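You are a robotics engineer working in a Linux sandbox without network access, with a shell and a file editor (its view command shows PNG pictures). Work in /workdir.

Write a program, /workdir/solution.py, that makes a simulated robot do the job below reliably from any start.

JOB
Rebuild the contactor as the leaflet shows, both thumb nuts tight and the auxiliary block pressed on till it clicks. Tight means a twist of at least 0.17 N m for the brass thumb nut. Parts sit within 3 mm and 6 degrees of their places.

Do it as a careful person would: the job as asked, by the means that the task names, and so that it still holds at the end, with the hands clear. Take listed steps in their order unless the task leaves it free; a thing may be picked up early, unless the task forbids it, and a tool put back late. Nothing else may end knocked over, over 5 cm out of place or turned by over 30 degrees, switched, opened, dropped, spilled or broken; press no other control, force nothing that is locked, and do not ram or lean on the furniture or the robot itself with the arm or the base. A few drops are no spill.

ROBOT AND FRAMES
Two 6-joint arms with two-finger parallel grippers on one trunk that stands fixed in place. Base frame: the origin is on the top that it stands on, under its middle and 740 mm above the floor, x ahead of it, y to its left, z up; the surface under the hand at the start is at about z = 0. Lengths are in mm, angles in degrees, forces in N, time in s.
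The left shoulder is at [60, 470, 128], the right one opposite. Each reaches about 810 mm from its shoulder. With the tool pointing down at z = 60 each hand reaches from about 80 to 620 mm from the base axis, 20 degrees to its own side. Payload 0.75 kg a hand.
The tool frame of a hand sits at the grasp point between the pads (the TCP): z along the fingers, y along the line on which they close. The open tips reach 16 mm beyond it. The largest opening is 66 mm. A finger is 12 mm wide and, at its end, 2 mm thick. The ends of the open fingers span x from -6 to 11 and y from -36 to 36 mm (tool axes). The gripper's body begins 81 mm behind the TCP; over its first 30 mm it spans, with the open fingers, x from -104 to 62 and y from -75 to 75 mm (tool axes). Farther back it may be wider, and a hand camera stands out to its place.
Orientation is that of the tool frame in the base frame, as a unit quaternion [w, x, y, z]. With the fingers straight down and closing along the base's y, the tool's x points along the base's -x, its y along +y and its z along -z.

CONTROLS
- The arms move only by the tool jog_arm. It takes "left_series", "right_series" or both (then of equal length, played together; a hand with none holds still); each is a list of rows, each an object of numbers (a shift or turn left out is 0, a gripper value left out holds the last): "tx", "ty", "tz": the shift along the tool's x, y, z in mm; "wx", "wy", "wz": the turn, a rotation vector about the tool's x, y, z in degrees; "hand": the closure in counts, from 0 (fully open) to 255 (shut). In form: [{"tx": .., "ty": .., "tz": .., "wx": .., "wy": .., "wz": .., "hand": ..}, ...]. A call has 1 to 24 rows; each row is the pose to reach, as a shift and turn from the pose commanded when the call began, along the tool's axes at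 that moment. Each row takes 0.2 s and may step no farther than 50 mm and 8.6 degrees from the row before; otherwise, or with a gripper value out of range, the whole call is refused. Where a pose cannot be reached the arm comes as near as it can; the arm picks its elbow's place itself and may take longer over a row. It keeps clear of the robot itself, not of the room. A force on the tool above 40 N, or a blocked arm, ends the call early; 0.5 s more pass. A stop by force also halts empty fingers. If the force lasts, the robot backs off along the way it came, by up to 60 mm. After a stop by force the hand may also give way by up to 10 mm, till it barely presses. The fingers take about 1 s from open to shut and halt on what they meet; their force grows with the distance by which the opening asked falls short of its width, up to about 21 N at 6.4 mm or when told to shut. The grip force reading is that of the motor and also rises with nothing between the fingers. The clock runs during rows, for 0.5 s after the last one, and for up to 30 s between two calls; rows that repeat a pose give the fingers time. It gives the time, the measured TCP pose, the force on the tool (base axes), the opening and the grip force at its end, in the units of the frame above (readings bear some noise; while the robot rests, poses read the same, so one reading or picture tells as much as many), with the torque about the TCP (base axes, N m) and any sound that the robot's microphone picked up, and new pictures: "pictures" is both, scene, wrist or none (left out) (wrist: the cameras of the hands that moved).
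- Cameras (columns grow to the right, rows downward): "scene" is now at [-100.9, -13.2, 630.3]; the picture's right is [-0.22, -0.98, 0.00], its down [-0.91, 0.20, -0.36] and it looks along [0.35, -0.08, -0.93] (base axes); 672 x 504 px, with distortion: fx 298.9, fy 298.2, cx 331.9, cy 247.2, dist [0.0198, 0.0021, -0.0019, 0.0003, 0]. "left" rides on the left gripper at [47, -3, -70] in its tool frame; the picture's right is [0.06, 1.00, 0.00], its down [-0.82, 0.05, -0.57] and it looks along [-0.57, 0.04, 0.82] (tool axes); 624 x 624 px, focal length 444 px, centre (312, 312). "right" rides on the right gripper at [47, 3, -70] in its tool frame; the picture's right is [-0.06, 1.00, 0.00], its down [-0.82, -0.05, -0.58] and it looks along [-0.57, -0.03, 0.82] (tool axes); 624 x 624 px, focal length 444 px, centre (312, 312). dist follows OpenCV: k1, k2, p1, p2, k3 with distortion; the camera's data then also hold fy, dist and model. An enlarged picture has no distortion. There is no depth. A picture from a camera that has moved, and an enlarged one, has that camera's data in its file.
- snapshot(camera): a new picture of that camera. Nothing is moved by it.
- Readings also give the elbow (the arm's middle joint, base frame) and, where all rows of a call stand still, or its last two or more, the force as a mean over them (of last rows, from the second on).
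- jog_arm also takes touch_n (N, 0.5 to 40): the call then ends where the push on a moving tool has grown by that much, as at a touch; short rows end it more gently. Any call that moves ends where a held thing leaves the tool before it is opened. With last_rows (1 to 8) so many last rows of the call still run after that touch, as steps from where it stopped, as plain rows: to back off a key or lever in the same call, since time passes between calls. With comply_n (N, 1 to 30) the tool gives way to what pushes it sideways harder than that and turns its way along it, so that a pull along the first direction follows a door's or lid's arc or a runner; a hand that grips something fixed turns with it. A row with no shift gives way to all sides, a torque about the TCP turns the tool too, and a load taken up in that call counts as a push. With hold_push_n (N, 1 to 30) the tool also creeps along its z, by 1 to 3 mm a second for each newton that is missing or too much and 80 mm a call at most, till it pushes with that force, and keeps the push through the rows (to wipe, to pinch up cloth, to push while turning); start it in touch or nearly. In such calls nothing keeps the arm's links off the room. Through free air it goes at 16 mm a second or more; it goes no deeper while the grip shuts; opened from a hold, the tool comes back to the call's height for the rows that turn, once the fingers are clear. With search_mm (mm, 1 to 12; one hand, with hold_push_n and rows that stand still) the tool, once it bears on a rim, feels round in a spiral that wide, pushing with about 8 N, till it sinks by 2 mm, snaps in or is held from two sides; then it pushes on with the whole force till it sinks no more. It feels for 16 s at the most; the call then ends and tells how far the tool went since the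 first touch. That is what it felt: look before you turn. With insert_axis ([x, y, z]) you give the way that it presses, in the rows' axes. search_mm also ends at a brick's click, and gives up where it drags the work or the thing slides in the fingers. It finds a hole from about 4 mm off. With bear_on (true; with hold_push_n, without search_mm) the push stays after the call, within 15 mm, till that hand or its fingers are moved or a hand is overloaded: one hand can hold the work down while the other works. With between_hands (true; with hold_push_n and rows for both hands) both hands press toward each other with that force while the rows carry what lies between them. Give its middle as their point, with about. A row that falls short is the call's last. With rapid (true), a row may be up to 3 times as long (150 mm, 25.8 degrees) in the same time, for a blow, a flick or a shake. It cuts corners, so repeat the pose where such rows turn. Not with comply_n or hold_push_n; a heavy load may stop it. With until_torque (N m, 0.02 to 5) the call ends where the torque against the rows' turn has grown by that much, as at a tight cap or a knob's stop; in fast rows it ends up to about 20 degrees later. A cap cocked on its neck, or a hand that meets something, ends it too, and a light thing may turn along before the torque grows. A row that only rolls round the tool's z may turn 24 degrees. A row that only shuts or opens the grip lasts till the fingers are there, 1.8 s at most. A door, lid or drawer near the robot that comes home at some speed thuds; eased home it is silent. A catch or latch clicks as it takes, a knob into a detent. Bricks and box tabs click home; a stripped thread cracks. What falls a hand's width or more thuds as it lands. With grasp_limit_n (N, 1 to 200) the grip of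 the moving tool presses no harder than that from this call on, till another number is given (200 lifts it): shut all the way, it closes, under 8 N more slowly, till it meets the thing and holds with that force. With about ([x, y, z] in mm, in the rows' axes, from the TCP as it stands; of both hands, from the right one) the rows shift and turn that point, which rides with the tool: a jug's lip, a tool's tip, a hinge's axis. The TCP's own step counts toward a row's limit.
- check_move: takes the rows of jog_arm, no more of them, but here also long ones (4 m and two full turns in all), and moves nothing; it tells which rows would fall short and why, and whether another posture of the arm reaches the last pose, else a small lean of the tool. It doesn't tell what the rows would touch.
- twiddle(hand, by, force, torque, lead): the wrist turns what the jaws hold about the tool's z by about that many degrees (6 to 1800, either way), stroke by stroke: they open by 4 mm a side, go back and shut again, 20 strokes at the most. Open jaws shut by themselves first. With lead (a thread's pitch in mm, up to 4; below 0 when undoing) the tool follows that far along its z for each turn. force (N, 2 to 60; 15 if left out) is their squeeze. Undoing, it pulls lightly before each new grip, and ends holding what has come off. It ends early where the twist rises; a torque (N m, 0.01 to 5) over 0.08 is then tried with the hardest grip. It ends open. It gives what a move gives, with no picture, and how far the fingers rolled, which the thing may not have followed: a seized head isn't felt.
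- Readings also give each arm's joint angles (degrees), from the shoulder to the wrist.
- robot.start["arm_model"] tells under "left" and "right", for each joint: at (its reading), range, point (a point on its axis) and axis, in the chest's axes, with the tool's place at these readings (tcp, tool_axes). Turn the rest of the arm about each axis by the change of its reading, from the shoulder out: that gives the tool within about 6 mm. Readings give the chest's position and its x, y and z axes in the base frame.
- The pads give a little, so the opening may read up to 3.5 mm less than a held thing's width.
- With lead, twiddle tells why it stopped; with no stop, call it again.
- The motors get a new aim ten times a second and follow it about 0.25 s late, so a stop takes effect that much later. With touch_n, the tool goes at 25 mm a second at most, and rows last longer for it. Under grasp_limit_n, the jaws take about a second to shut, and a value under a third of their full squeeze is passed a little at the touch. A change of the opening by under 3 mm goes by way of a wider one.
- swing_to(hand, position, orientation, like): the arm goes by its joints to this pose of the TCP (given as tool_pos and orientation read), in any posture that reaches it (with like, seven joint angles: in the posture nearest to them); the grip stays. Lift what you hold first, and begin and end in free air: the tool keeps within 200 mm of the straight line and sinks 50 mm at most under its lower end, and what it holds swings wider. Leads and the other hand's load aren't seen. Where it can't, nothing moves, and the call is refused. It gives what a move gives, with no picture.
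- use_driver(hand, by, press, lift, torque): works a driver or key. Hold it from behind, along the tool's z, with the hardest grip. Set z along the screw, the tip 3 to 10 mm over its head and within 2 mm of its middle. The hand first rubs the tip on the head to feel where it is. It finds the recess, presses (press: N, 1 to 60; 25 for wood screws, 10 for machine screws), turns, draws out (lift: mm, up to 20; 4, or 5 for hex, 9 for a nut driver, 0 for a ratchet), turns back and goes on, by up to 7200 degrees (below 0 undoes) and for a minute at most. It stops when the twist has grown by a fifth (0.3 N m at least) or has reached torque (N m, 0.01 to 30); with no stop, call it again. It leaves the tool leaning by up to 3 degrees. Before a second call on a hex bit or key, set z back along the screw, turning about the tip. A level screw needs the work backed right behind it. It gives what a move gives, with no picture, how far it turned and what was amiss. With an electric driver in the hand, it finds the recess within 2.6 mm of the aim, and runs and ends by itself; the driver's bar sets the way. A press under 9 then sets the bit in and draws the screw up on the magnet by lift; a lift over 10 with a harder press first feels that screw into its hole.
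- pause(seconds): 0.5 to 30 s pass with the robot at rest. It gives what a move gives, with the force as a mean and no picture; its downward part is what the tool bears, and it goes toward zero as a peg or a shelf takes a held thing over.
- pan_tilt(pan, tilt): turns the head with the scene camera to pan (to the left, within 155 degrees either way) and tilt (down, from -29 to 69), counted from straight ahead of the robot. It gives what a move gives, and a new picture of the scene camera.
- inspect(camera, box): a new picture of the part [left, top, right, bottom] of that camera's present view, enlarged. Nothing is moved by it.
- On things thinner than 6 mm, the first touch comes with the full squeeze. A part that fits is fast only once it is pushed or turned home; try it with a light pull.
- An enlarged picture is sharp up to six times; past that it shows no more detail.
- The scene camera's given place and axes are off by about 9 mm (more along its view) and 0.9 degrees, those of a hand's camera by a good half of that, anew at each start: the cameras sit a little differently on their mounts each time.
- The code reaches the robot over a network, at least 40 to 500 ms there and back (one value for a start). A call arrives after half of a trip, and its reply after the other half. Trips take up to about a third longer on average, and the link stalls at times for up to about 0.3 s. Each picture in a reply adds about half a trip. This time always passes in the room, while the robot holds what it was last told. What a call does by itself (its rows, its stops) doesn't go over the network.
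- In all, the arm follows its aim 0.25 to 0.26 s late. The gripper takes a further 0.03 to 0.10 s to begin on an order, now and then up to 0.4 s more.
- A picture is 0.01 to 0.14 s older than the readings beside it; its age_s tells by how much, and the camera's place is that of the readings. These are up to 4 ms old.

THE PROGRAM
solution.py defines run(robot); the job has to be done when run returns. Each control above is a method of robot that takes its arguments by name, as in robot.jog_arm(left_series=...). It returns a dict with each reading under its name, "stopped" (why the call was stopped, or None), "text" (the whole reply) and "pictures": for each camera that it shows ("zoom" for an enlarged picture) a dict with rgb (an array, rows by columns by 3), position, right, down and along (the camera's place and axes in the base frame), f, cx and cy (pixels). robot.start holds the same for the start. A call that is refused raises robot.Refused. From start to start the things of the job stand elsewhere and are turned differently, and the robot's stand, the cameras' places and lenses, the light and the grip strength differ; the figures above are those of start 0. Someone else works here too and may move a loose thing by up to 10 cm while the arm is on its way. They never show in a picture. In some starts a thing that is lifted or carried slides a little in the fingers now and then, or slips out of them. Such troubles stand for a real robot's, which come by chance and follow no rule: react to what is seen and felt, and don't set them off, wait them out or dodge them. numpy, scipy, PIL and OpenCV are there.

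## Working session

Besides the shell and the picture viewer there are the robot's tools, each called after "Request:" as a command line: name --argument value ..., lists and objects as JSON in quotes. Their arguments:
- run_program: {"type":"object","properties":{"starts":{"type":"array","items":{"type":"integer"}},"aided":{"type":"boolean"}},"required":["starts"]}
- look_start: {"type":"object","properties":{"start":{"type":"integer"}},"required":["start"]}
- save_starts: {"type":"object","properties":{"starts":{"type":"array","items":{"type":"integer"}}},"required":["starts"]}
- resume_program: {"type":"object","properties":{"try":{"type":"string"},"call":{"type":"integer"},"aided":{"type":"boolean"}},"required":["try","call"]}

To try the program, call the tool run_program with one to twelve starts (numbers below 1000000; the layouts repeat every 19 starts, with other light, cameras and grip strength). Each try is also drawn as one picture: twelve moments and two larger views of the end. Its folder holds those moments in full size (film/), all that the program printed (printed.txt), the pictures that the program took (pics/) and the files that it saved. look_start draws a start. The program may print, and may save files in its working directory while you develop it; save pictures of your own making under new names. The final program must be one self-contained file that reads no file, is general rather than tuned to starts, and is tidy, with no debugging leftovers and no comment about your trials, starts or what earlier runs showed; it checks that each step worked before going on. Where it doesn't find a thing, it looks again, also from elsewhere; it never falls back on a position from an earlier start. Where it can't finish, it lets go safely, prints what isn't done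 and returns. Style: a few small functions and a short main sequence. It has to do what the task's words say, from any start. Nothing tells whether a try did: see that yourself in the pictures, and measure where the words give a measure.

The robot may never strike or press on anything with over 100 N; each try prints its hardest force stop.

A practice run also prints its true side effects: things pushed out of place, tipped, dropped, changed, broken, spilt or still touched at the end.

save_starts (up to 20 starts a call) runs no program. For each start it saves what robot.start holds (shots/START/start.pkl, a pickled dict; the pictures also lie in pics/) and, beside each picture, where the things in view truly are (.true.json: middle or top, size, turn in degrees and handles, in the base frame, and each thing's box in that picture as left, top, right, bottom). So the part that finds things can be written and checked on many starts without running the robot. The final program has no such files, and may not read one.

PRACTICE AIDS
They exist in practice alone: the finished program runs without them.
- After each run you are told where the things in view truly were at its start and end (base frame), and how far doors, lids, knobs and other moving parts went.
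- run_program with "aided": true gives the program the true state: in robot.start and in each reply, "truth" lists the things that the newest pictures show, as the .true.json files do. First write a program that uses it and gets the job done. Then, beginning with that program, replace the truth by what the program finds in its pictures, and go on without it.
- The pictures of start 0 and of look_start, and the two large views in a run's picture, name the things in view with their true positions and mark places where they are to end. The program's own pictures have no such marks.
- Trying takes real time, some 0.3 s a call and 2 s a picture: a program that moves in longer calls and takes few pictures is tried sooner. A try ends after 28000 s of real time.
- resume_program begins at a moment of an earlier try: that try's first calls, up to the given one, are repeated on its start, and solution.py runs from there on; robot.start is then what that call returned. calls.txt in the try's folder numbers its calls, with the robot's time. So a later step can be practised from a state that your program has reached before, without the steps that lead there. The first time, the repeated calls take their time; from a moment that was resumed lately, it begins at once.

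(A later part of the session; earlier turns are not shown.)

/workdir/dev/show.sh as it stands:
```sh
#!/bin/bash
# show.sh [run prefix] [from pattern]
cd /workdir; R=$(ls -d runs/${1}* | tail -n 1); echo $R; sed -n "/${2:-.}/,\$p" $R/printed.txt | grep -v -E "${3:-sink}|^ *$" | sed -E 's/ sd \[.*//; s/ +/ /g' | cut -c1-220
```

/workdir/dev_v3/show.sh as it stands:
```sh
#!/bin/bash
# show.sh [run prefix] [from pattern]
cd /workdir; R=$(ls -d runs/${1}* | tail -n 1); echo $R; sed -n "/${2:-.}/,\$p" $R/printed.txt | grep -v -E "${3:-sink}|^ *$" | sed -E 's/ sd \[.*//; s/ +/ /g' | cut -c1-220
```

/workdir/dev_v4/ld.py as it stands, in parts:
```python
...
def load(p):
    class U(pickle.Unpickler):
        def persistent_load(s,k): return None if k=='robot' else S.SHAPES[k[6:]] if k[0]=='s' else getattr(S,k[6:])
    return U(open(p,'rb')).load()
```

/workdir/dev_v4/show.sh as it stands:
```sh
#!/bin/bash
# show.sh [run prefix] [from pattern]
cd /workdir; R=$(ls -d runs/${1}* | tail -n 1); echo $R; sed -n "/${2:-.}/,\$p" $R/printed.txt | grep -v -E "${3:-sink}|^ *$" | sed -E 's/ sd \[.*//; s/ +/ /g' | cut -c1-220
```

```bash
cd /workdir; dev/show.sh 031_start4 "=====" "sink|fit |chi|rolled| nut \[|lean|load" | sed -E 's/np.float(32|64)//g; s/array//g' | cut -c1-170 | head -44
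```

```text
runs/031_start4
 25 ===== core 0 102
 39 grip [-0.54 -0.69 -0.04 0.21 0.16 0.01] [0.6 1.5 2.1] 0.0
 91 seen [ 0.39 -0.36 0.09 -0.04 -0.21 0.19]
 96 seated 0.64 [ 0.4 -0.38 0.77 -0.25 0.11 -0.07]
 96 ===== coil 0 108
 112 grip [-0.3 0.91 -0.94 -0.18 0.01 0.07] [0.1 0. 0.4] 0.0
 165 seen [-0.03 -0.46 0. 0.16 0.17 -0.1 ]
 170 seated 0.88 [ 0. -0.37 -0.07 0.4 0.21 -0.03]
 170 ===== armature 0 115
 188 grip [-1.37 0.19 -0.45 0.09 -0.39 -0.02] [-0.9 -0.3 1.9] 0.0
 228 seen [-1.13 0. 5.55 -0.18 -0.8 -0.28]
 271 seen [-0.67 -1.06 3.4 -0.66 -1.02 -1.12]
 276 seated 0.47 [ 0.88 -0.63 2.45 0.46 0.58 -0.66]
 276 ===== deck 0 126
 292 grip [ 0.64 0.15 1.64 -0.28 0.37 0.54] [ 2.4 -1.5 2.5] 0.0
 321 seen [ 0.31 -0.01 37.07 0.69 0.27 0.21]
 350 seen [-0.19 0.25 22.27 0.19 1.6 0.08]
 385 seen [-0.18 -0.07 21.98 0.11 2.56 0.1 ]
 407 seen [-0.56 0.54 21.81 0.21 1.87 0.04]
 432 seen [-0.24 0.14 21.08 -0.03 3.2 0.31]
 472 seen [-0.22 -0.06 20.29 -0.08 4.65 0.11]
Mishap: the deck would not go in.
 475 mishap TRUE deck 125 -2 foot 129 tilt 5 yaw 90
 496 search base 0.65 [ 1.38 -0.59 0.52 0. 0. -0.14]
 496 from the head [(0.71, ([181.49, 198. , 15.2 , 84.75])), (0.0, ([134.53, -11.41, 5.48, 90.15])), (0.0, ([133.52, 11.86, 8.42, 89.94]))]
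 499 EXAMINE deck [181.49 198. 15.2 0. 0. 84.75] [([186.0, 196.0, 16.0], 84.0, 0)]
 499 sighted 0.65 [182.52 198.85 10.64 0. 0. 84.42]
 499 lies [(139, 0.65, (0, 0), 0), (-256, 0.1, (0, 0), 1)]
 513 grip [ 0.65 0.84 1.36 -0.14 0.11 -0.13] [ 0.1 -1.1 -0.2] 0.0
 549 seen [-0.31 0.06 21.45 0.16 2.91 0.06]
 581 seen [-0.06 -0.22 21.6 0.02 2.55 0.04]
 599 seen [-0.35 0.29 19.66 -0.14 6.2 -0.01]
 631 seen [-0.43 0.38 22.31 0.16 1.51 -0.24]
 654 seen [-0.72 0.26 20.12 0.02 5.7 -0.04]
 698 seen [-0.71 -0.28 21.96 -0.05 2.34 -0. ]
Mishap: the deck would not go in.
 701 mishap TRUE deck 127 -3 foot 125 tilt 3 yaw 90
 722 search base 0.65 [ 1.16 -0.65 0.41 0. 0. -0.15]
 722 from the head [(0.71, ([181.1 , 199.05, 15.22, 84.27])), (0.0, ([134.21, -11.46, 6.45, 89.96])), (0.0, ([135.96, 11.59, 9.73, 89.76]))]
 725 EXAMINE deck [181.1 199.05 15.22 0. 0. 84.27] [([186.0, 197.0, 16.0], 84.0, 0)]
 725 sighted 0.64 [182.03 199.97 10.82 0. 0. 84.01]
 725 lies [(132, 0.64, (0, 0), 0), (-270, 0.09, (0, 0), 3)]
 740 grip [-0.35 -0.15 1.54 0.05 0. 0.11] [-0.4 -0.9 -0.8] 0.0
```

```bash
cd /workdir; dev/show.sh 031_start4 "===== armature" "chi" | sed -n '18,125p' | grep -v "fit " | awk 'NR<=3 || (NR>26 && NR<=48) || NR>70' | cut -c1-110; tail -n 8 runs/031_start4/printed.txt | cut -c1-200 | grep -v '^ *$'; ls runs/031_start4/fits/02[0-7]*.jpg
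```

```text
 192 load 12.6 [-1.32 -0.06 -1.07 -0.2 -0.49 0.79]
 195 load 12.6 [ 0.21 0.07 3.13 0.24 -2.72 0.33]
 196 sink [ 3.51 0.56 -32.57 0.29 -0.39 0.04] 0 [-0.7 -4.7 -1.6] False
 220 sink [-1.62 0.36 -5.51 -0.09 -0.04 0.17] 0.77 [ 0. -1.3 -0.3] False
 221 sink [-1.13 0.46 -4.32 -0.16 -0.12 0.2 ] 0 [0.8 1. 3.7] False
 222 sink [-1.22 0.25 -3.42 -0.16 -0.12 0.2 ] 0.6 [-0.4 2.1 4.5] False
 223 sink [0.72 0.27 1.3 0.01 0.2 0.01] 0 [0.1 2.2 3.6] False
 224 sink [ 2.25 0.33 -11.81 0.01 0.36 -0.27] -1.68 [-1.1 -2.5 5.9] False
 225 sink [ 2.15 0.51 -10.82 0.01 0.36 -0.26] 0.71 [-0.3 -3.9 5.7] False
 226 sink [ 1.66 0.36 -8.51 0.02 0.2 -0.23] 0 [ 0.2 -3. 11.6] False
 227 sink [ 1.66 0.35 -8.49 0.03 0.04 -0.22] -0.01 [-1.3 -4.2 12.1] False
 228 load 12.6 [-3.06 0.4 6.43 0.35 -1.29 0.77]
 228 seen [-1.13 0. 5.55 -0.18 -0.8 -0.28]
 232 load 12.6 [-5.15 0.34 5.38 -0.28 -0.03 0.72]
 233 sink [ -0.79 0.03 -34.58 -0.5 1.24 0.04] 0 [ 1.8 3.7 -0.1] False
 234 sink [ -1.05 0.62 -23.14 -0.4 0.99 -0.36] 0 [ 0.5 5.1 -1. ] False
 235 sink [ -0.5 0.24 -12.47 -0.2 0.69 -0.12] 0 [ 1. 7.4 -0.4] False
 236 sink [-0.02 0.03 -8.49 0.06 0.46 -0.05] 0 [ 1. 6.6 -0.7] False
 237 sink [-0.43 0.41 -6.62 -0.09 0.29 -0.02] 0 [0.9 6.2 0.2] False
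 238 sink [ 0.09 0.51 -4.62 -0.16 0.04 -0.14] 0 [1.1 7.2 0.1] False
 239 sink [-0.27 0.07 -4.53 0.09 -0.19 -0.12] 1.41 [ 1.3 6.3 -0.4] False
 240 sink [-0.25 0.16 -3.22 0.1 -0.35 -0.09] 0 [ 0.7 5.9 -0.9] False
 241 sink [ 0.93 0.62 -3.07 0.01 -0.11 -0.1 ] 1.35 [ 0.2 1. -1.3] False
 242 sink [ 1.03 0.72 -3.17 0.01 -0.11 -0.1 ] 2.95 [ 0.6 1.5 -1.7] False
 243 sink [ 0.53 0.79 -3.25 0.02 -0.27 -0.09] 4.53 [-0.4 -1.2 0.8] False
 266 sink [-0.73 0.66 0.52 -0.16 0.05 -0.27] 0 [-0.5 0.5 0.3] False
 267 sink [-0.76 0.03 -8.74 0.03 0.1 0.53] 0 [-0.7 2.2 2.5] False
 268 sink [-0.97 0.03 -8.25 -0.05 0.01 0.46] 2.01 [0.2 2. 8.1] False
 269 sink [-0.95 -0.21 -8.1 0.04 -0.24 0.16] 4.22 [-0.8 0.5 11.7] False
 270 sink [-0.98 -0.2 -8.14 -0.12 -0.25 0.15] 4.26 [-0.4 0.2 12.4] False
 271 load 12.6 [-4.28 0.09 8.45 -0.39 -1.06 1.01]
 271 seen [-0.67 -1.06 3.4 -0.66 -1.02 -1.12]
 276 seated 0.47 [ 0.88 -0.63 2.45 0.46 0.58 -0.66]
 276 ===== deck 0 126
 277 lean 0
 284 sink [ 1.25 -2.46 -17. 0.78 0.14 -0.3 ] 0 [-0.6 -1.1 1.4] False
 285 sink [ 0.07 -0.91 -13.16 0.43 0.01 -0.08] 0 [-0.1 0. 1.3] False
 286 sink [ 0.5 -0.16 -9.21 0.08 -0.12 -0.03] 0 [ 0. -0.8 2.1] False
 287 sink [-0.07 0.14 -6.84 0.16 -0.04 -0.03] 0 [-0.3 -1.2 1.4] False
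 288 sink [ 0.6 -0.21 -4.64 0.15 -0.04 -0.04] 0 [-0.3 -1.3 2.3] False
 289 sink [ 0.29 1.02 -3.09 -0.28 -0.08 0.03] 0 [-0.1 -0.4 1.7] False
1182 mishap TRUE deck 128 2 foot 121 tilt 5 yaw 90
Mishap: the left arm can't reach so far.
1183 mishap TRUE deck 128 2 foot 121 tilt 5 yaw 90
Mishap: the left arm can't reach so far.
1184 mishap TRUE deck 128 2 foot 121 tilt 5 yaw 90
Given up, as too many mishaps. Not fitted: deck, bridge, bridge, bridge, hood, nut, nut, block.
The hands are not parked, as the left arm can't reach so far.
runs/031_start4/fits/0207.jpg
runs/031_start4/fits/0228.jpg
runs/031_start4/fits/0232.jpg
runs/031_start4/fits/0249.jpg
runs/031_start4/fits/0271.jpg
runs/031_start4/fits/0276.jpg
runs/031_start4/fits/0279.jpg
```

```bash
cd /workdir; python3 - <<'E'
import pickle,numpy as np,glob
for d in sorted(glob.glob('runs/02[67]_*')+glob.glob('runs/031_*')):
    try: L=pickle.load(open(d+'/log.pkl','rb'))
    except Exception as e: continue
    out=[]
    for s in ('left','right'):
        f=[r[s+'_finger_force'] for n,k,r in L if n=='jog_arm' and r[s+'_finger_force']>10]
        tw=[r[s+'_moment'][2] for n,k,r in L if n=='jog_arm' and s+'_series' not in k]
        out.append('%s F %.1f sd(Mz idle) %.3f'%(s,np.median(f) if f else 0,np.std(np.diff(tw))/1.414))
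    print(d,out)
E
```

```text
runs/026_start0 ['left F 21.0 sd(Mz idle) 0.020', 'right F 20.9 sd(Mz idle) 0.021']
runs/026_start1 ['left F 23.9 sd(Mz idle) 0.022', 'right F 24.0 sd(Mz idle) 0.020']
runs/026_start2 ['left F 28.0 sd(Mz idle) 0.020', 'right F 27.9 sd(Mz idle) 0.019']
runs/026_start4 ['left F 20.7 sd(Mz idle) 0.019', 'right F 21.0 sd(Mz idle) 0.023']
runs/027_start0 ['left F 0.0 sd(Mz idle) 0.019', 'right F 20.9 sd(Mz idle) 0.020']
runs/027_start2 ['left F 27.9 sd(Mz idle) 0.020', 'right F 27.9 sd(Mz idle) 0.020']
runs/027_start3 ['left F 33.0 sd(Mz idle) 0.020', 'right F 0.0 sd(Mz idle) 0.020']
runs/027_start4 ['left F 20.9 sd(Mz idle) 0.012', 'right F 0.0 sd(Mz idle) 0.021']
runs/031_start0 ['left F 0.0 sd(Mz idle) 0.020', 'right F 21.0 sd(Mz idle) 0.014']
runs/031_start18 ['left F 26.0 sd(Mz idle) 0.020', 'right F 25.9 sd(Mz idle) 0.021']
runs/031_start3 ['left F 32.9 sd(Mz idle) 0.019', 'right F 0.0 sd(Mz idle) 0.023']
runs/031_start4 ['left F 20.9 sd(Mz idle) 0.020', 'right F 21.0 sd(Mz idle) 0.021']
```

```bash
cd /workdir && ls && wc -l dev/*.py && cat build.sh && cat dev/p0_head.py dev/p1_solid.py dev/p2_parts.py
```

```text
__pycache__
build.sh
dev
dev_v1
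dev_v2
dev_v3
dev_v4
mont.py
pics
runs
shots
solution.py
start0
    75 dev/ba.py
    84 dev/ex.py
    67 dev/hooks.py
    39 dev/kinfit.py
     8 dev/ld.py
    10 dev/lg.py
     9 dev/main_dev.py
    33 dev/main_exp.py
     7 dev/main_tiles.py
    25 dev/main_x1.py
    41 dev/main_x2.py
    55 dev/main_x3.py
    24 dev/main_x4.py
    60 dev/models0.py
    74 dev/p0_head.py
    88 dev/p1_solid.py
    83 dev/p2_parts.py
   219 dev/p3_vision.py
   258 dev/p4_arm.py
    69 dev/p5_scene.py
   527 dev/p6_job.py
    19 dev/p7_run.py
    25 dev/test_survey.py
    30 dev/tools.py
    16 dev/top.py
  1945 total
#!/bin/bash
# usage: build.sh [main file] [python lines...]
cd /workdir; M=${1:-dev/main_dev.py}; shift
( cat dev/p[0-9]_*.py dev/hooks.py; echo "RESUME=None; UPTO=99"; for l in "$@"; do echo "$l"; done; cat $M ) > solution.py
python3 -m py_compile solution.py
import cv2
import numpy as np
from numpy.linalg import inv
from scipy.spatial.transform import Rotation

# ---------------------------------------------------------------- poses (4 x 4, mm and degrees)


def pose(shift=(0, 0, 0), turn=(0, 0, 0)):
    T = np.eye(4)
    T[:3, :3] = Rotation.from_rotvec(np.asarray(turn, float), degrees=True).as_matrix()
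    T[:3, 3] = shift
    return T


def six(T):
    """The shift and the rotation vector of a pose."""
    return np.r_[T[:3, 3], Rotation.from_matrix(T[:3, :3]).as_rotvec(degrees=True)]


def carry(T, points):
    return np.asarray(points, float) @ T[:3, :3].T + T[:3, 3]


def adjoint(T):
    """Takes a small shift and turn from a frame at T over to the frame that T is given in."""
    R, out = T[:3, :3], np.zeros((6, 6))
    out[:3, :3] = out[3:, 3:] = R
    out[:3, 3:] = np.radians(np.cross(T[:3, 3], R.T).T)
    return out


def shifted(T, shift):
    return pose(shift) @ T


def raised(T, height):
    return shifted(T, (0, 0, height))


def norm(v):
    return np.linalg.norm(v, axis=-1)


def apart(a, b):
    """The level distance between two poses."""
    return norm(a[:2, 3] - b[:2, 3])


def unit(v):
    return v / (norm(v)[..., None] + 1e-9)


def yaw_of(T):
    return np.degrees(np.arctan2(T[1, 0], T[0, 0]))


def yaw_to(start, end):
    return np.degrees(np.arctan2(end[1] - start[1], end[0] - start[0]))


def tilt_of(T):
    return np.degrees(np.arccos(np.clip(T[2, 2], -1, 1)))


def wrap(angle, period=360):
    return (angle + period / 2) % period - period / 2


def level(T):
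    return pose(T[:3, 3], (0, 0, yaw_of(T)))


DOWN = pose(turn=(180, 0, 0))

# ---------------------------------------------------------------- shapes, made of convex solids

PAINT = dict(unknown=(128, 128, 128), mat=(105, 150, 115), wood=(215, 185, 130), black=(28, 27, 25),
             plate=(160, 158, 150), steel=(140, 138, 128), iron=(135, 135, 128), copper=(185, 100, 45),
             silver=(215, 212, 205), beige=(160, 155, 128), tape=(140, 105, 25), brass=(185, 140, 50),
             red=(170, 45, 40), brown=(135, 88, 68), grey=(175, 175, 165), white=(195, 190, 175),
             blue=(70, 100, 180), hole=(45, 38, 28), finger=(28, 28, 25), veil=(28, 28, 25))
PAINT_NO = {name: k for k, name in enumerate(PAINT)}
DARK = [PAINT_NO["black"], PAINT_NO["finger"]]
CHROMA = np.float32([1, 1.5, 1.5])


def lab(rgb):
    return cv2.cvtColor(np.asarray(rgb, np.float32) / 255, cv2.COLOR_RGB2Lab) * CHROMA


PAINT_LAB = lab([list(PAINT.values())])[0]


def loft(low, high, paint, traced=True):
    """A convex solid between two anticlockwise rings; only traced solids give edges to look for."""
    return np.array(low, float), np.array(high, float), PAINT_NO[paint], traced


def prism(ring, z, paint, traced=True):
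    return loft(*[np.c_[ring, np.full(len(ring), height)] for height in z], paint, traced)


def rounded(size, corner):
    signs, angles = ((1, 1), (-1, 1), (-1, -1), (1, -1)), (0, 30, 60, 90) if corner else (0,)
    turns = [(sign, np.radians(90 * k + t)) for k, sign in enumerate(signs) for t in angles]
    return np.array([(np.array(size) / 2 - corner) * sign + corner * np.array([np.cos(t), np.sin(t)])
                     for sign, t in turns])


def box(size, z, paint, at=(0, 0), corner=0, traced=True):
    return prism(rounded(size, corner) + at, z, paint, traced)


def disc(width, z, paint, at=(0, 0), sides=16, traced=True):
    t = np.arange(sides) * 2 * np.pi / sides
    return prism(at + np.c_[np.cos(t), np.sin(t)] * width / (1 + np.cos(np.pi / sides)), z, paint, traced)


def frame(size, window, z, paint, corner=0, traced=True):
    """A box with a rectangular window through it."""
    (a, _), (c, d), ring = size, window, rounded(size, corner)
    side = np.vstack([ring[:len(ring) // 2], [(-a / 2, d / 2), (a / 2, d / 2)]])
    return ([prism(s * side, z, paint, traced) for s in (-1, 1)]
            + [box(((a - c) / 2, d), z, paint, (s * (a + c) / 4, 0), traced=traced) for s in (-1, 1)])


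def pairs(x, y=0):
    return sorted({(a * x, b * y) for a in (-1, 1) for b in (-1, 1)})


class Shape:
    """Corners, face planes and edges of a list of solids, put at a pose."""

    def __init__(self, solids, T=np.eye(4)):
        corners, planes, edges, paints, self.spans, self.solids = [], [], [], [], [], solids
        v = f = 0
        for low, high, paint, traced in solids:
            n = len(low)
            i, j = np.arange(n), (np.arange(n) + 1) % n
            normals = np.vstack([unit(np.cross(low[j] - low, high - low)), [0, 0, -1], [0, 0, 1]])
            normals, low, high = normals @ T[:3, :3].T, carry(T, low), carry(T, high)
            planes.append(np.c_[normals, (normals * np.vstack([low, low[:1], high[:1]])).sum(1)])
            corners.append(np.vstack([low, high]))
            paints += [paint] * (n + 2)
            if traced:
                edges += [np.c_[v + i, v + j, f + i, np.full(n, f + n)],
                          np.c_[v + n + i, v + n + j, f + i, np.full(n, f + n + 1)],
                          np.c_[v + j, v + n + j, f + i, f + j]]
            self.spans.append((v, f, f + n + 2))
            v, f = v + 2 * n, f + n + 2
        self.corners, self.planes = np.vstack(corners), np.vstack(planes)
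        self.edges, self.paints = np.vstack(edges), np.array(paints)
        self.sharp = (self.planes[self.edges[:, 2], :3] * self.planes[self.edges[:, 3], :3]).sum(1) < 0.7
        self.low, self.high = self.corners.min(0), self.corners.max(0)
        self.middle = (self.low + self.high) / 2

    def tipped(self, yaw, tip):
        """The same shape, turned by yaw and tipped about y, lying on the level over the origin."""
        T = pose(turn=(0, tip, 0)) @ pose(turn=(0, 0, yaw))
        turned = Shape(self.solids, T)
        return Shape(self.solids, shifted(T, -np.r_[turned.middle[:2], turned.low[2]]))

# ---------------------------------------------------------------- the contactor's parts
# Each has its foot at z = 0 and its x along the contactor's length.

STUDS, POSTS = (-46, 46), (-22, 0, 22)


def base_solids():
    solids = [box((158.7, 118.9), (0, 7.3), "plate", corner=2), box((135.7, 55.6), (7.3, 7.5), "black", corner=2),
              box((110.2, 59.6), (7.3, 13), "black", corner=1)]
    solids += [disc(6.6, (7.3, 7.8), "steel", at) for at in pairs(69, 49)]
    solids += [disc(5.9, (7.5, 11.5), "silver", at) for at in pairs(62, 20)]
    solids += [box((18.7, 55.4), (13, 53.5), "black", at) for at in pairs(46.5)]
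    solids += [box((14.4, 55.4), (53.5, 69.9), "black", at) for at in pairs(48.6)]
    solids += [box((4.3, 22), (53.5, 69.9), "black", at) for at in pairs(39.3, 16.7)]
    return solids + [disc(4.95, (69.9, 113), "steel", (x, 0)) for x in STUDS]


def core_solids():
    solids = [box((65.8, 17.9), (0, 12), "iron"), box((13.9, 17.9), (12, 36), "iron")]
    solids += [box((8.9, 17.9), (12, 36), "iron", at) for at in pairs(28.45)]
    return solids + [box((2.4, 17.92), (35.5, 36.02), "copper", at) for at in pairs(28.45)]


def coil_solids():
    flange, window, lining = (45.05, 48.05), (15.25, 19.2), (17.2, 21.2)
    return (frame(flange, window, (0, 1.2), "beige", 2.5) + frame(flange, window, (20.5, 21.7), "beige", 2.5)
            + frame((42.7, 46), lining, (1.2, 20.5), "tape", 5) + frame(lining, window, (1.2, 20.5), "beige")
            + [disc(4.8, (21.7, 22.9), "brass", (15 * s, 18 * s)) for s in (-1, 1)])


def armature_solids():
    solids = [box((66, 17.75), (0, 9.5), "iron"), box((67.9, 22), (9.5, 15.75), "red", corner=0.8)]
    solids += [box((7, 9.9), (0.9, 15.3), "red", at) for at in pairs(37.45)]
    solids += [box((8.9, 12.9), (15.75, 32.25), "red", (x, 0)) for x in POSTS]
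    return solids + [box((3.95, 7.9), (32.25, 41.3), "red", (x, 0)) for x in POSTS]


def deck_solids():
    solids = frame((111, 55.6), (55.2, 15.2), (0, 9.85), "brown", 2)
    solids += [disc(5.9, (9, 9.87), "hole", (x, 0)) for x in STUDS]
    for x, side in [(x, side) for x in POSTS for side in (-1, 1)]:
        solids += [box((7.85, 7.85), (9.85, 11.8), "copper", (x, 13.55 * side)),
                   disc(5.6, (11.8, 11.95), "silver", (x, 13.55 * side)),
                   disc(4.7, (9.85, 12.2), "silver", (x, 24.9 * side))]
    return solids


def bridge_solids():
    return (frame((10.75, 33.85), (5.05, 9.15), (0, 8.7), "copper", 1.2)
            + [disc(6.3, (8.7, 8.8), "silver", at) for at in pairs(0, 12.55)])


def hood_solids():
    solids = [box((112, 43), (0, 21.25), "grey", corner=1.5)] + frame((28.6, 20.4), (24.5, 15.1), (21.25, 27.7), "grey")
    solids += [disc(6, (20, 21.27), "hole", (x, 0)) for x in STUDS]
    return solids + [box((1.5, 43.04), (4.5, 21.1), "hole", (x + k, 0)) for x in POSTS for k in (-4, 0, 4)]


def nut_solids():
    return [disc(23.4, (4.5, 14.5), "brass", sides=32), disc(14, (0, 4.5), "brass", traced=False),
            disc(5.4, (13.5, 14.52), "hole")]


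def block_solids():
    return ([box((31.5, 41.4), (6.6, 24.75), "white", corner=1), box((31.5, 15.75), (24.75, 31.3), "black", corner=1),
             box((7, 7), (30, 31.4), "blue"), box((21, 13), (0, 6.6), "white", traced=False)]
            + [disc(5.2, (24.75, 26.35), "steel", at) for at in pairs(7.9, 14.4)])


def finger_shape(opening, paint="veil"):
    def ring(side, back, front, thickness, z):
        near, far = sorted((side * opening / 2, side * (opening / 2 + thickness)))
        return [(front, far, z), (back, far, z), (back, near, z), (front, near, z)]
    blades = [loft(ring(s, -12.9, 24.7, 19.7, -50), ring(s, -1.9, 8.3, 1.2, 16), paint) for s in (-1, 1)]
    return Shape(blades + [box((44, 60), (-62, -41), "veil", at, traced=False) for at in
                           ((5, -opening / 2 - 44), (5, opening / 2 + 44))])


SHAPES = dict(base=Shape(base_solids()), core=Shape(core_solids()), coil=Shape(coil_solids()),
              armature=Shape(armature_solids()), deck=Shape(deck_solids()), bridge=Shape(bridge_solids()),
              hood=Shape(hood_solids()), nut=Shape(nut_solids()), block=Shape(block_solids()),
              board=Shape([box((198.7, 228.9), (0, 10), "wood", corner=1.5)]))
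```

```bash
cd /workdir && cat dev/p3_vision.py
```

```text
# ---------------------------------------------------------------- fitting shapes to pictures


class View:
    """A picture. Its bodies are pairs of a shape and its pose in the camera's frame."""

    def __init__(self, picture):
        self.rgb = np.asarray(picture["rgb"])
        self.f = float(picture["f"])
        self.centre = np.array([picture["cx"], picture["cy"]]) - 0.5
        self.lens = np.vstack([np.c_[self.f * np.eye(2), self.centre], (0, 0, 1)])
        self.size = np.array(self.rgb.shape[1::-1])
        self.lab = cv2.GaussianBlur(lab(self.rgb), (0, 0), 0.7)
        self.slope_maps, self.hidden = {}, []
        self.told = np.eye(4)
        u, _, vt = np.linalg.svd(np.c_[picture["right"], picture["down"], picture["along"]])
        self.told[:3, :3], self.told[:3, 3] = u @ vt, picture["position"]

    def pixels(self, points):
        return self.centre + self.f * points[..., :2] / np.maximum(points[..., 2:], 1)

    def rays(self, pixels):
        return np.c_[(pixels - self.centre) / self.f, np.ones(len(pixels))]

    def inside(self, pixels, margin=3):
        return ((pixels > margin) & (pixels < self.size - 1 - margin)).all(-1)

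    def cast(self, pixels, bodies):
        """Depth, paint and face normal of what the bodies show at these pixels."""
        rays = self.rays(pixels)
        depth, paint, normal = np.full(len(rays), 1e6), np.zeros(len(rays), int), np.zeros((len(rays), 3))
        for shape, T in bodies:
            corners = carry(T, shape.corners)
            spots, firsts = self.pixels(corners), [span[0] for span in shape.spans]
            lows, highs = np.minimum.reduceat(spots, firsts), np.maximum.reduceat(spots, firsts)
            near = np.flatnonzero(((pixels >= lows.min(0)) & (pixels <= highs.max(0))).all(1))
            if not len(near) or corners[:, 2].max() < 1:
                continue
            normals = shape.planes[:, :3] @ T[:3, :3].T
            offsets = shape.planes[:, 3] + normals @ T[:3, 3]
            x, y = pixels[near].T
            for (_, a, b), low, high in zip(shape.spans, lows, highs):
                k = near[(x >= low[0]) & (x <= high[0]) & (y >= low[1]) & (y <= high[1])]
                if len(k):
                    slope = rays[k] @ normals[a:b].T + 1e-12
                    t = offsets[a:b] / slope
                    entry = np.where(slope < 0, t, -1e9)
                    t_in, face = entry.max(1), a + entry.argmax(1)
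                    hit = (t_in <= np.where(slope > 0, t, 1e9).min(1)) & (t_in > 1) & (t_in < depth[k] + 1e-3)
                    k, face = k[hit], face[hit]
                    depth[k], paint[k], normal[k] = t_in[hit], shape.paints[face], normals[face]
        return depth, paint, normal

    def colours(self, pixels):
        flat = pixels.reshape(len(pixels), -1, 2).astype(np.float32)
        out = cv2.remap(self.lab, flat, None, cv2.INTER_LINEAR, borderMode=cv2.BORDER_REPLICATE)
        return out.reshape(pixels.shape[:-1] + (3,))

    def slopes(self, shrink, pad):
        """Colour slopes (3 along x, 3 along y) of the shrunk picture, levelled to a length under 1."""
        if shrink not in self.slope_maps:
            small = cv2.GaussianBlur(self.lab, (0, 0), 0.6 * shrink)[::shrink, ::shrink]
            g = np.dstack([cv2.Sobel(small, cv2.CV_32F, 1 - k, k, scale=0.25) for k in (0, 1)])
            self.slope_maps[shrink] = g / np.sqrt((g * g).sum(-1, keepdims=True) + 60)
        return np.pad(self.slope_maps[shrink], ((pad, pad), (pad, pad), (0, 0)))


class Outline:
    """Points on the edges of some bodies that should show in a view, and the colour step at each.

    The bodies are given in a frame of their own, which lies at T in the camera's frame."""

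    def __init__(self, view, bodies, T, others=(), step=5.0):
        found = [self.edge_points(view, shape, at, T, step) for shape, at in bodies]
        self.points, self.tangents = (np.vstack([part[k] for part in found]) for k in (0, 1))
        self.source = np.vstack([np.c_[np.full(len(part[2]), k), part[2]] for k, part in enumerate(found)])
        spots, across, points = self.project(view, T)
        probes = np.vstack([spots, spots - 1.5 * across, spots + 1.5 * across])
        depth, paint, normal = view.cast(probes, [(s, T @ at) for s, at in bodies] + list(others))
        depth, paint, normal = depth.reshape(3, -1), paint.reshape(3, -1), normal.reshape(3, -1, 3)
        z = points[:, 2]
        change = PAINT_LAB[paint[2]] - PAINT_LAB[paint[1]]
        crease = (normal[1] * normal[2]).sum(1) < 0.7
        keep = (depth[0] > z - 0.4) & (depth[1:].min(0) > z * 0.97) & ((paint[1] != paint[2]) | crease)
        keep &= ~np.isin(paint[1:], DARK).all(0) & (paint != PAINT_NO["veil"]).all(0)
        signed = (paint[1:].min(0) > 0) & (norm(change) > 22)
        self.change = (unit(change) * signed[:, None])[keep]
        self.weight = np.where(paint[1] == paint[2], 0.5, 1.0)[keep]
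        self.points, self.tangents, self.source = self.points[keep], self.tangents[keep], self.source[keep]

    @staticmethod
    def edge_points(view, shape, at, T, step):
        eye = inv(T @ at)[:3, 3]
        facing = (shape.planes[:, :3] @ eye > shape.planes[:, 3])[shape.edges[:, 2:]].sum(1)
        edges = shape.edges[(facing == 1) | ((facing == 2) & shape.sharp)]
        a, b = (carry(at, shape.corners[edges[:, k]]) for k in (0, 1))
        ends = carry(T, a), carry(T, b)
        length = np.minimum(norm(view.pixels(ends[0]) - view.pixels(ends[1])), 1500) + 1e-6
        length[(ends[0][:, 2] < 5) | (ends[1][:, 2] < 5)] = 1e-6
        total = np.cumsum(length)
        along = np.arange(step / 2, total[-1], step)
        k = np.searchsorted(total, along)
        t = 1 - (total[k] - along) / length[k]
        points = a[k] + t[:, None] * (b - a)[k]
        keep = view.inside(view.pixels(carry(T, points)))
        return points[keep], unit(b - a)[k][keep], np.c_[edges[k, :2], t][keep]

    def project(self, view, T):
        points = carry(T, self.points)
        spots = view.pixels(points)
        along = unit(view.pixels(carry(T, self.points + 0.1 * self.tangents)) - spots)
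        return spots, along[:, ::-1] * (1, -1), points

    def strength(self, steps):
        """How well colour steps (points, samples, 3) agree with the steps expected."""
        size = norm(steps)
        ahead = np.maximum((steps * self.change[:, None]).sum(-1), 0)
        return np.where(self.change.any(1)[:, None], np.maximum(ahead, 0.25 * size), size)

    def match(self, view, T, reach):
        """The place of the best edge across each point, within reach pixels, and its weight."""
        spots, across, _ = self.project(view, T)
        offsets = np.arange(-reach - 1.5, reach + 1.6, 0.5)
        line = spots[:, None] + offsets[:, None] * across[:, None]
        side = (across[:, ::-1] * (1, -1))[:, None]
        profile = sum(view.colours(line + k * side) for k in (-1.5, 0, 1.5)) / 3
        score = self.strength(profile[:, 4:] - profile[:, :-4])
        left, mid, right, offsets = score[:, :-2], score[:, 1:-1], score[:, 2:], offsets[3:-3]
        merit = np.where((mid >= left) & (mid > right), np.sqrt(mid), 0) * np.exp(-0.7 * (offsets / reach) ** 2)
        rows, best = np.arange(len(spots)), merit.argmax(1)
        l, m, r = left[rows, best], mid[rows, best], right[rows, best]
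        offset = offsets[best] + np.clip(0.25 * (r - l) / np.maximum(2 * m - l - r, 1e-6), -0.25, 0.25)
        weight = np.clip((m - 2) / 8, 0, 1) * (merit[rows, best] > 0) * view.inside(spots) * self.weight
        return spots + offset[:, None] * across, across, weight

    def slide(self, view, T, reach, shrink, count=2):
        """The best few shifts of the whole outline in the picture, as (score, shift)."""
        spots, across, _ = self.project(view, T)
        k = np.flatnonzero(view.inside(spots))
        k = k[::len(k) // 300 + 1]
        if len(k) < 8:
            return []
        pad = int(reach / shrink) + 1
        cells = np.lib.stride_tricks.sliding_window_view(view.slopes(shrink, pad + 1), (2 * pad + 1,) * 2, (0, 1))
        x, y = np.round(spots[k] / shrink).astype(int).T + 1
        cells, across = cells[y, x].reshape(len(k), 2, 3, -1), across[k].astype(np.float32)
        steps = cells[:, 0] * across[:, :1, None] + cells[:, 1] * across[:, 1:, None]
        power = (steps * steps).sum(1)
        ahead = np.maximum(np.einsum("nc,ncs->ns", self.change[k].astype(np.float32), steps), 0)
        agree = np.where(self.change[k].any(1)[:, None], 1.3 * ahead * np.sqrt(power), power - 0.25)
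        score = (self.weight[k] @ agree / self.weight[k].sum()).reshape(2 * pad + 1, -1)
        y, x = np.nonzero(score >= cv2.dilate(score, np.ones((5, 5))))
        return [(score[y[i], x[i]], (np.array([x[i], y[i]]) - pad) * shrink) for i in np.argsort(-score[y, x])[:count]]

    def quality(self, view, T):
        """The share of the outline that lies on an edge in the picture."""
        if len(self.points) < 8:
            return 0.0
        found, _, weight = self.match(view, T, 2.5)
        miss = norm(found - self.project(view, T)[0])
        return float((weight * np.exp(-(miss / 1.2) ** 2)).sum() / self.weight.sum())


def spread(sigma):
    return np.diag(np.square(sigma)).astype(float) if np.ndim(sigma) == 1 else sigma


def image_motion(view, T, points, across):
    """How far the points move across the picture for each mm and degree that their frame moves."""
    seen = carry(T, points)
    pull = np.c_[across, -(across * seen[:, :2]).sum(1) / seen[:, 2]] * view.f / seen[:, 2:] @ T[:3, :3]
    return np.c_[pull, np.radians(np.cross(points, pull))]


def refine(view, outline, T, prior, sigma, reaches):
    """Pulls an outline onto the picture's edges. sigma tells, along the outline's own axes, how far
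    it may be from the prior pose. Gives the pose and its covariance."""
    hessian = stiffness = inv(spread(sigma))
    for reach in reaches if len(outline.points) >= 8 else ():
        found, across, weight = outline.match(view, T, reach)
        for _ in range(3):
            miss = ((found - view.pixels(carry(T, outline.points))) * across).sum(1)
            jac = image_motion(view, T, outline.points, across)
            w = 0.5 * weight / (1 + (miss / (0.3 * reach)) ** 2) ** 2 / (0.25 * reach) ** 2
            hessian = jac.T @ (jac * w[:, None]) + stiffness
            move = np.linalg.solve(hessian, jac.T @ (w * miss) - stiffness @ six(inv(prior) @ T))
            T = T @ pose(move[:3], move[3:])
    return T, inv(hessian)


def locate(view, bodies, prior, sigma, others=(), starts=None, keep=3):
    """Finds the bodies near a prior pose in the camera's frame: (pose, covariance, quality)."""
    sigma, trials, outline = spread(sigma), [], None
    for T in [prior] if starts is None else starts:
        outline = Outline(view, bodies, T, others)
        if len(outline.points) < 8:
            continue
        middle = np.tile(outline.points.mean(0), (2, 1))
        jac = image_motion(view, T, middle, np.eye(2))
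        blur = jac @ sigma @ jac.T + np.eye(2)
        reach = min(2.5 * np.sqrt(blur.diagonal().max()) + 3, 90)
        shrink = int(np.clip(round(reach / 14), 1, 4))
        for score, shift in outline.slide(view, T, reach, shrink):
            goal, moved = view.pixels(carry(T, middle[0])) + shift, T
            for _ in range(2):
                move = sigma @ jac.T @ np.linalg.solve(blur, goal - view.pixels(carry(moved, middle[0])))
                moved = moved @ pose(move[:3], move[3:])
            trials.append((score, moved, T, shrink))
    best = (prior, sigma, 0.0)
    for _, T, start, shrink in sorted(trials, key=lambda trial: -trial[0])[:keep]:
        T, _ = refine(view, Outline(view, bodies, T, others), T, start, sigma, (2 + 2.5 * shrink, 2 + 1.5 * shrink, 3.5))
        outline = Outline(view, bodies, T, others, 3.5)
        T, cov = refine(view, outline, T, start, sigma, (3.5, 2.5, 2))
        quality = outline.quality(view, T)
        if quality > best[2]:
            best = (T, cov, quality)
    return best
```

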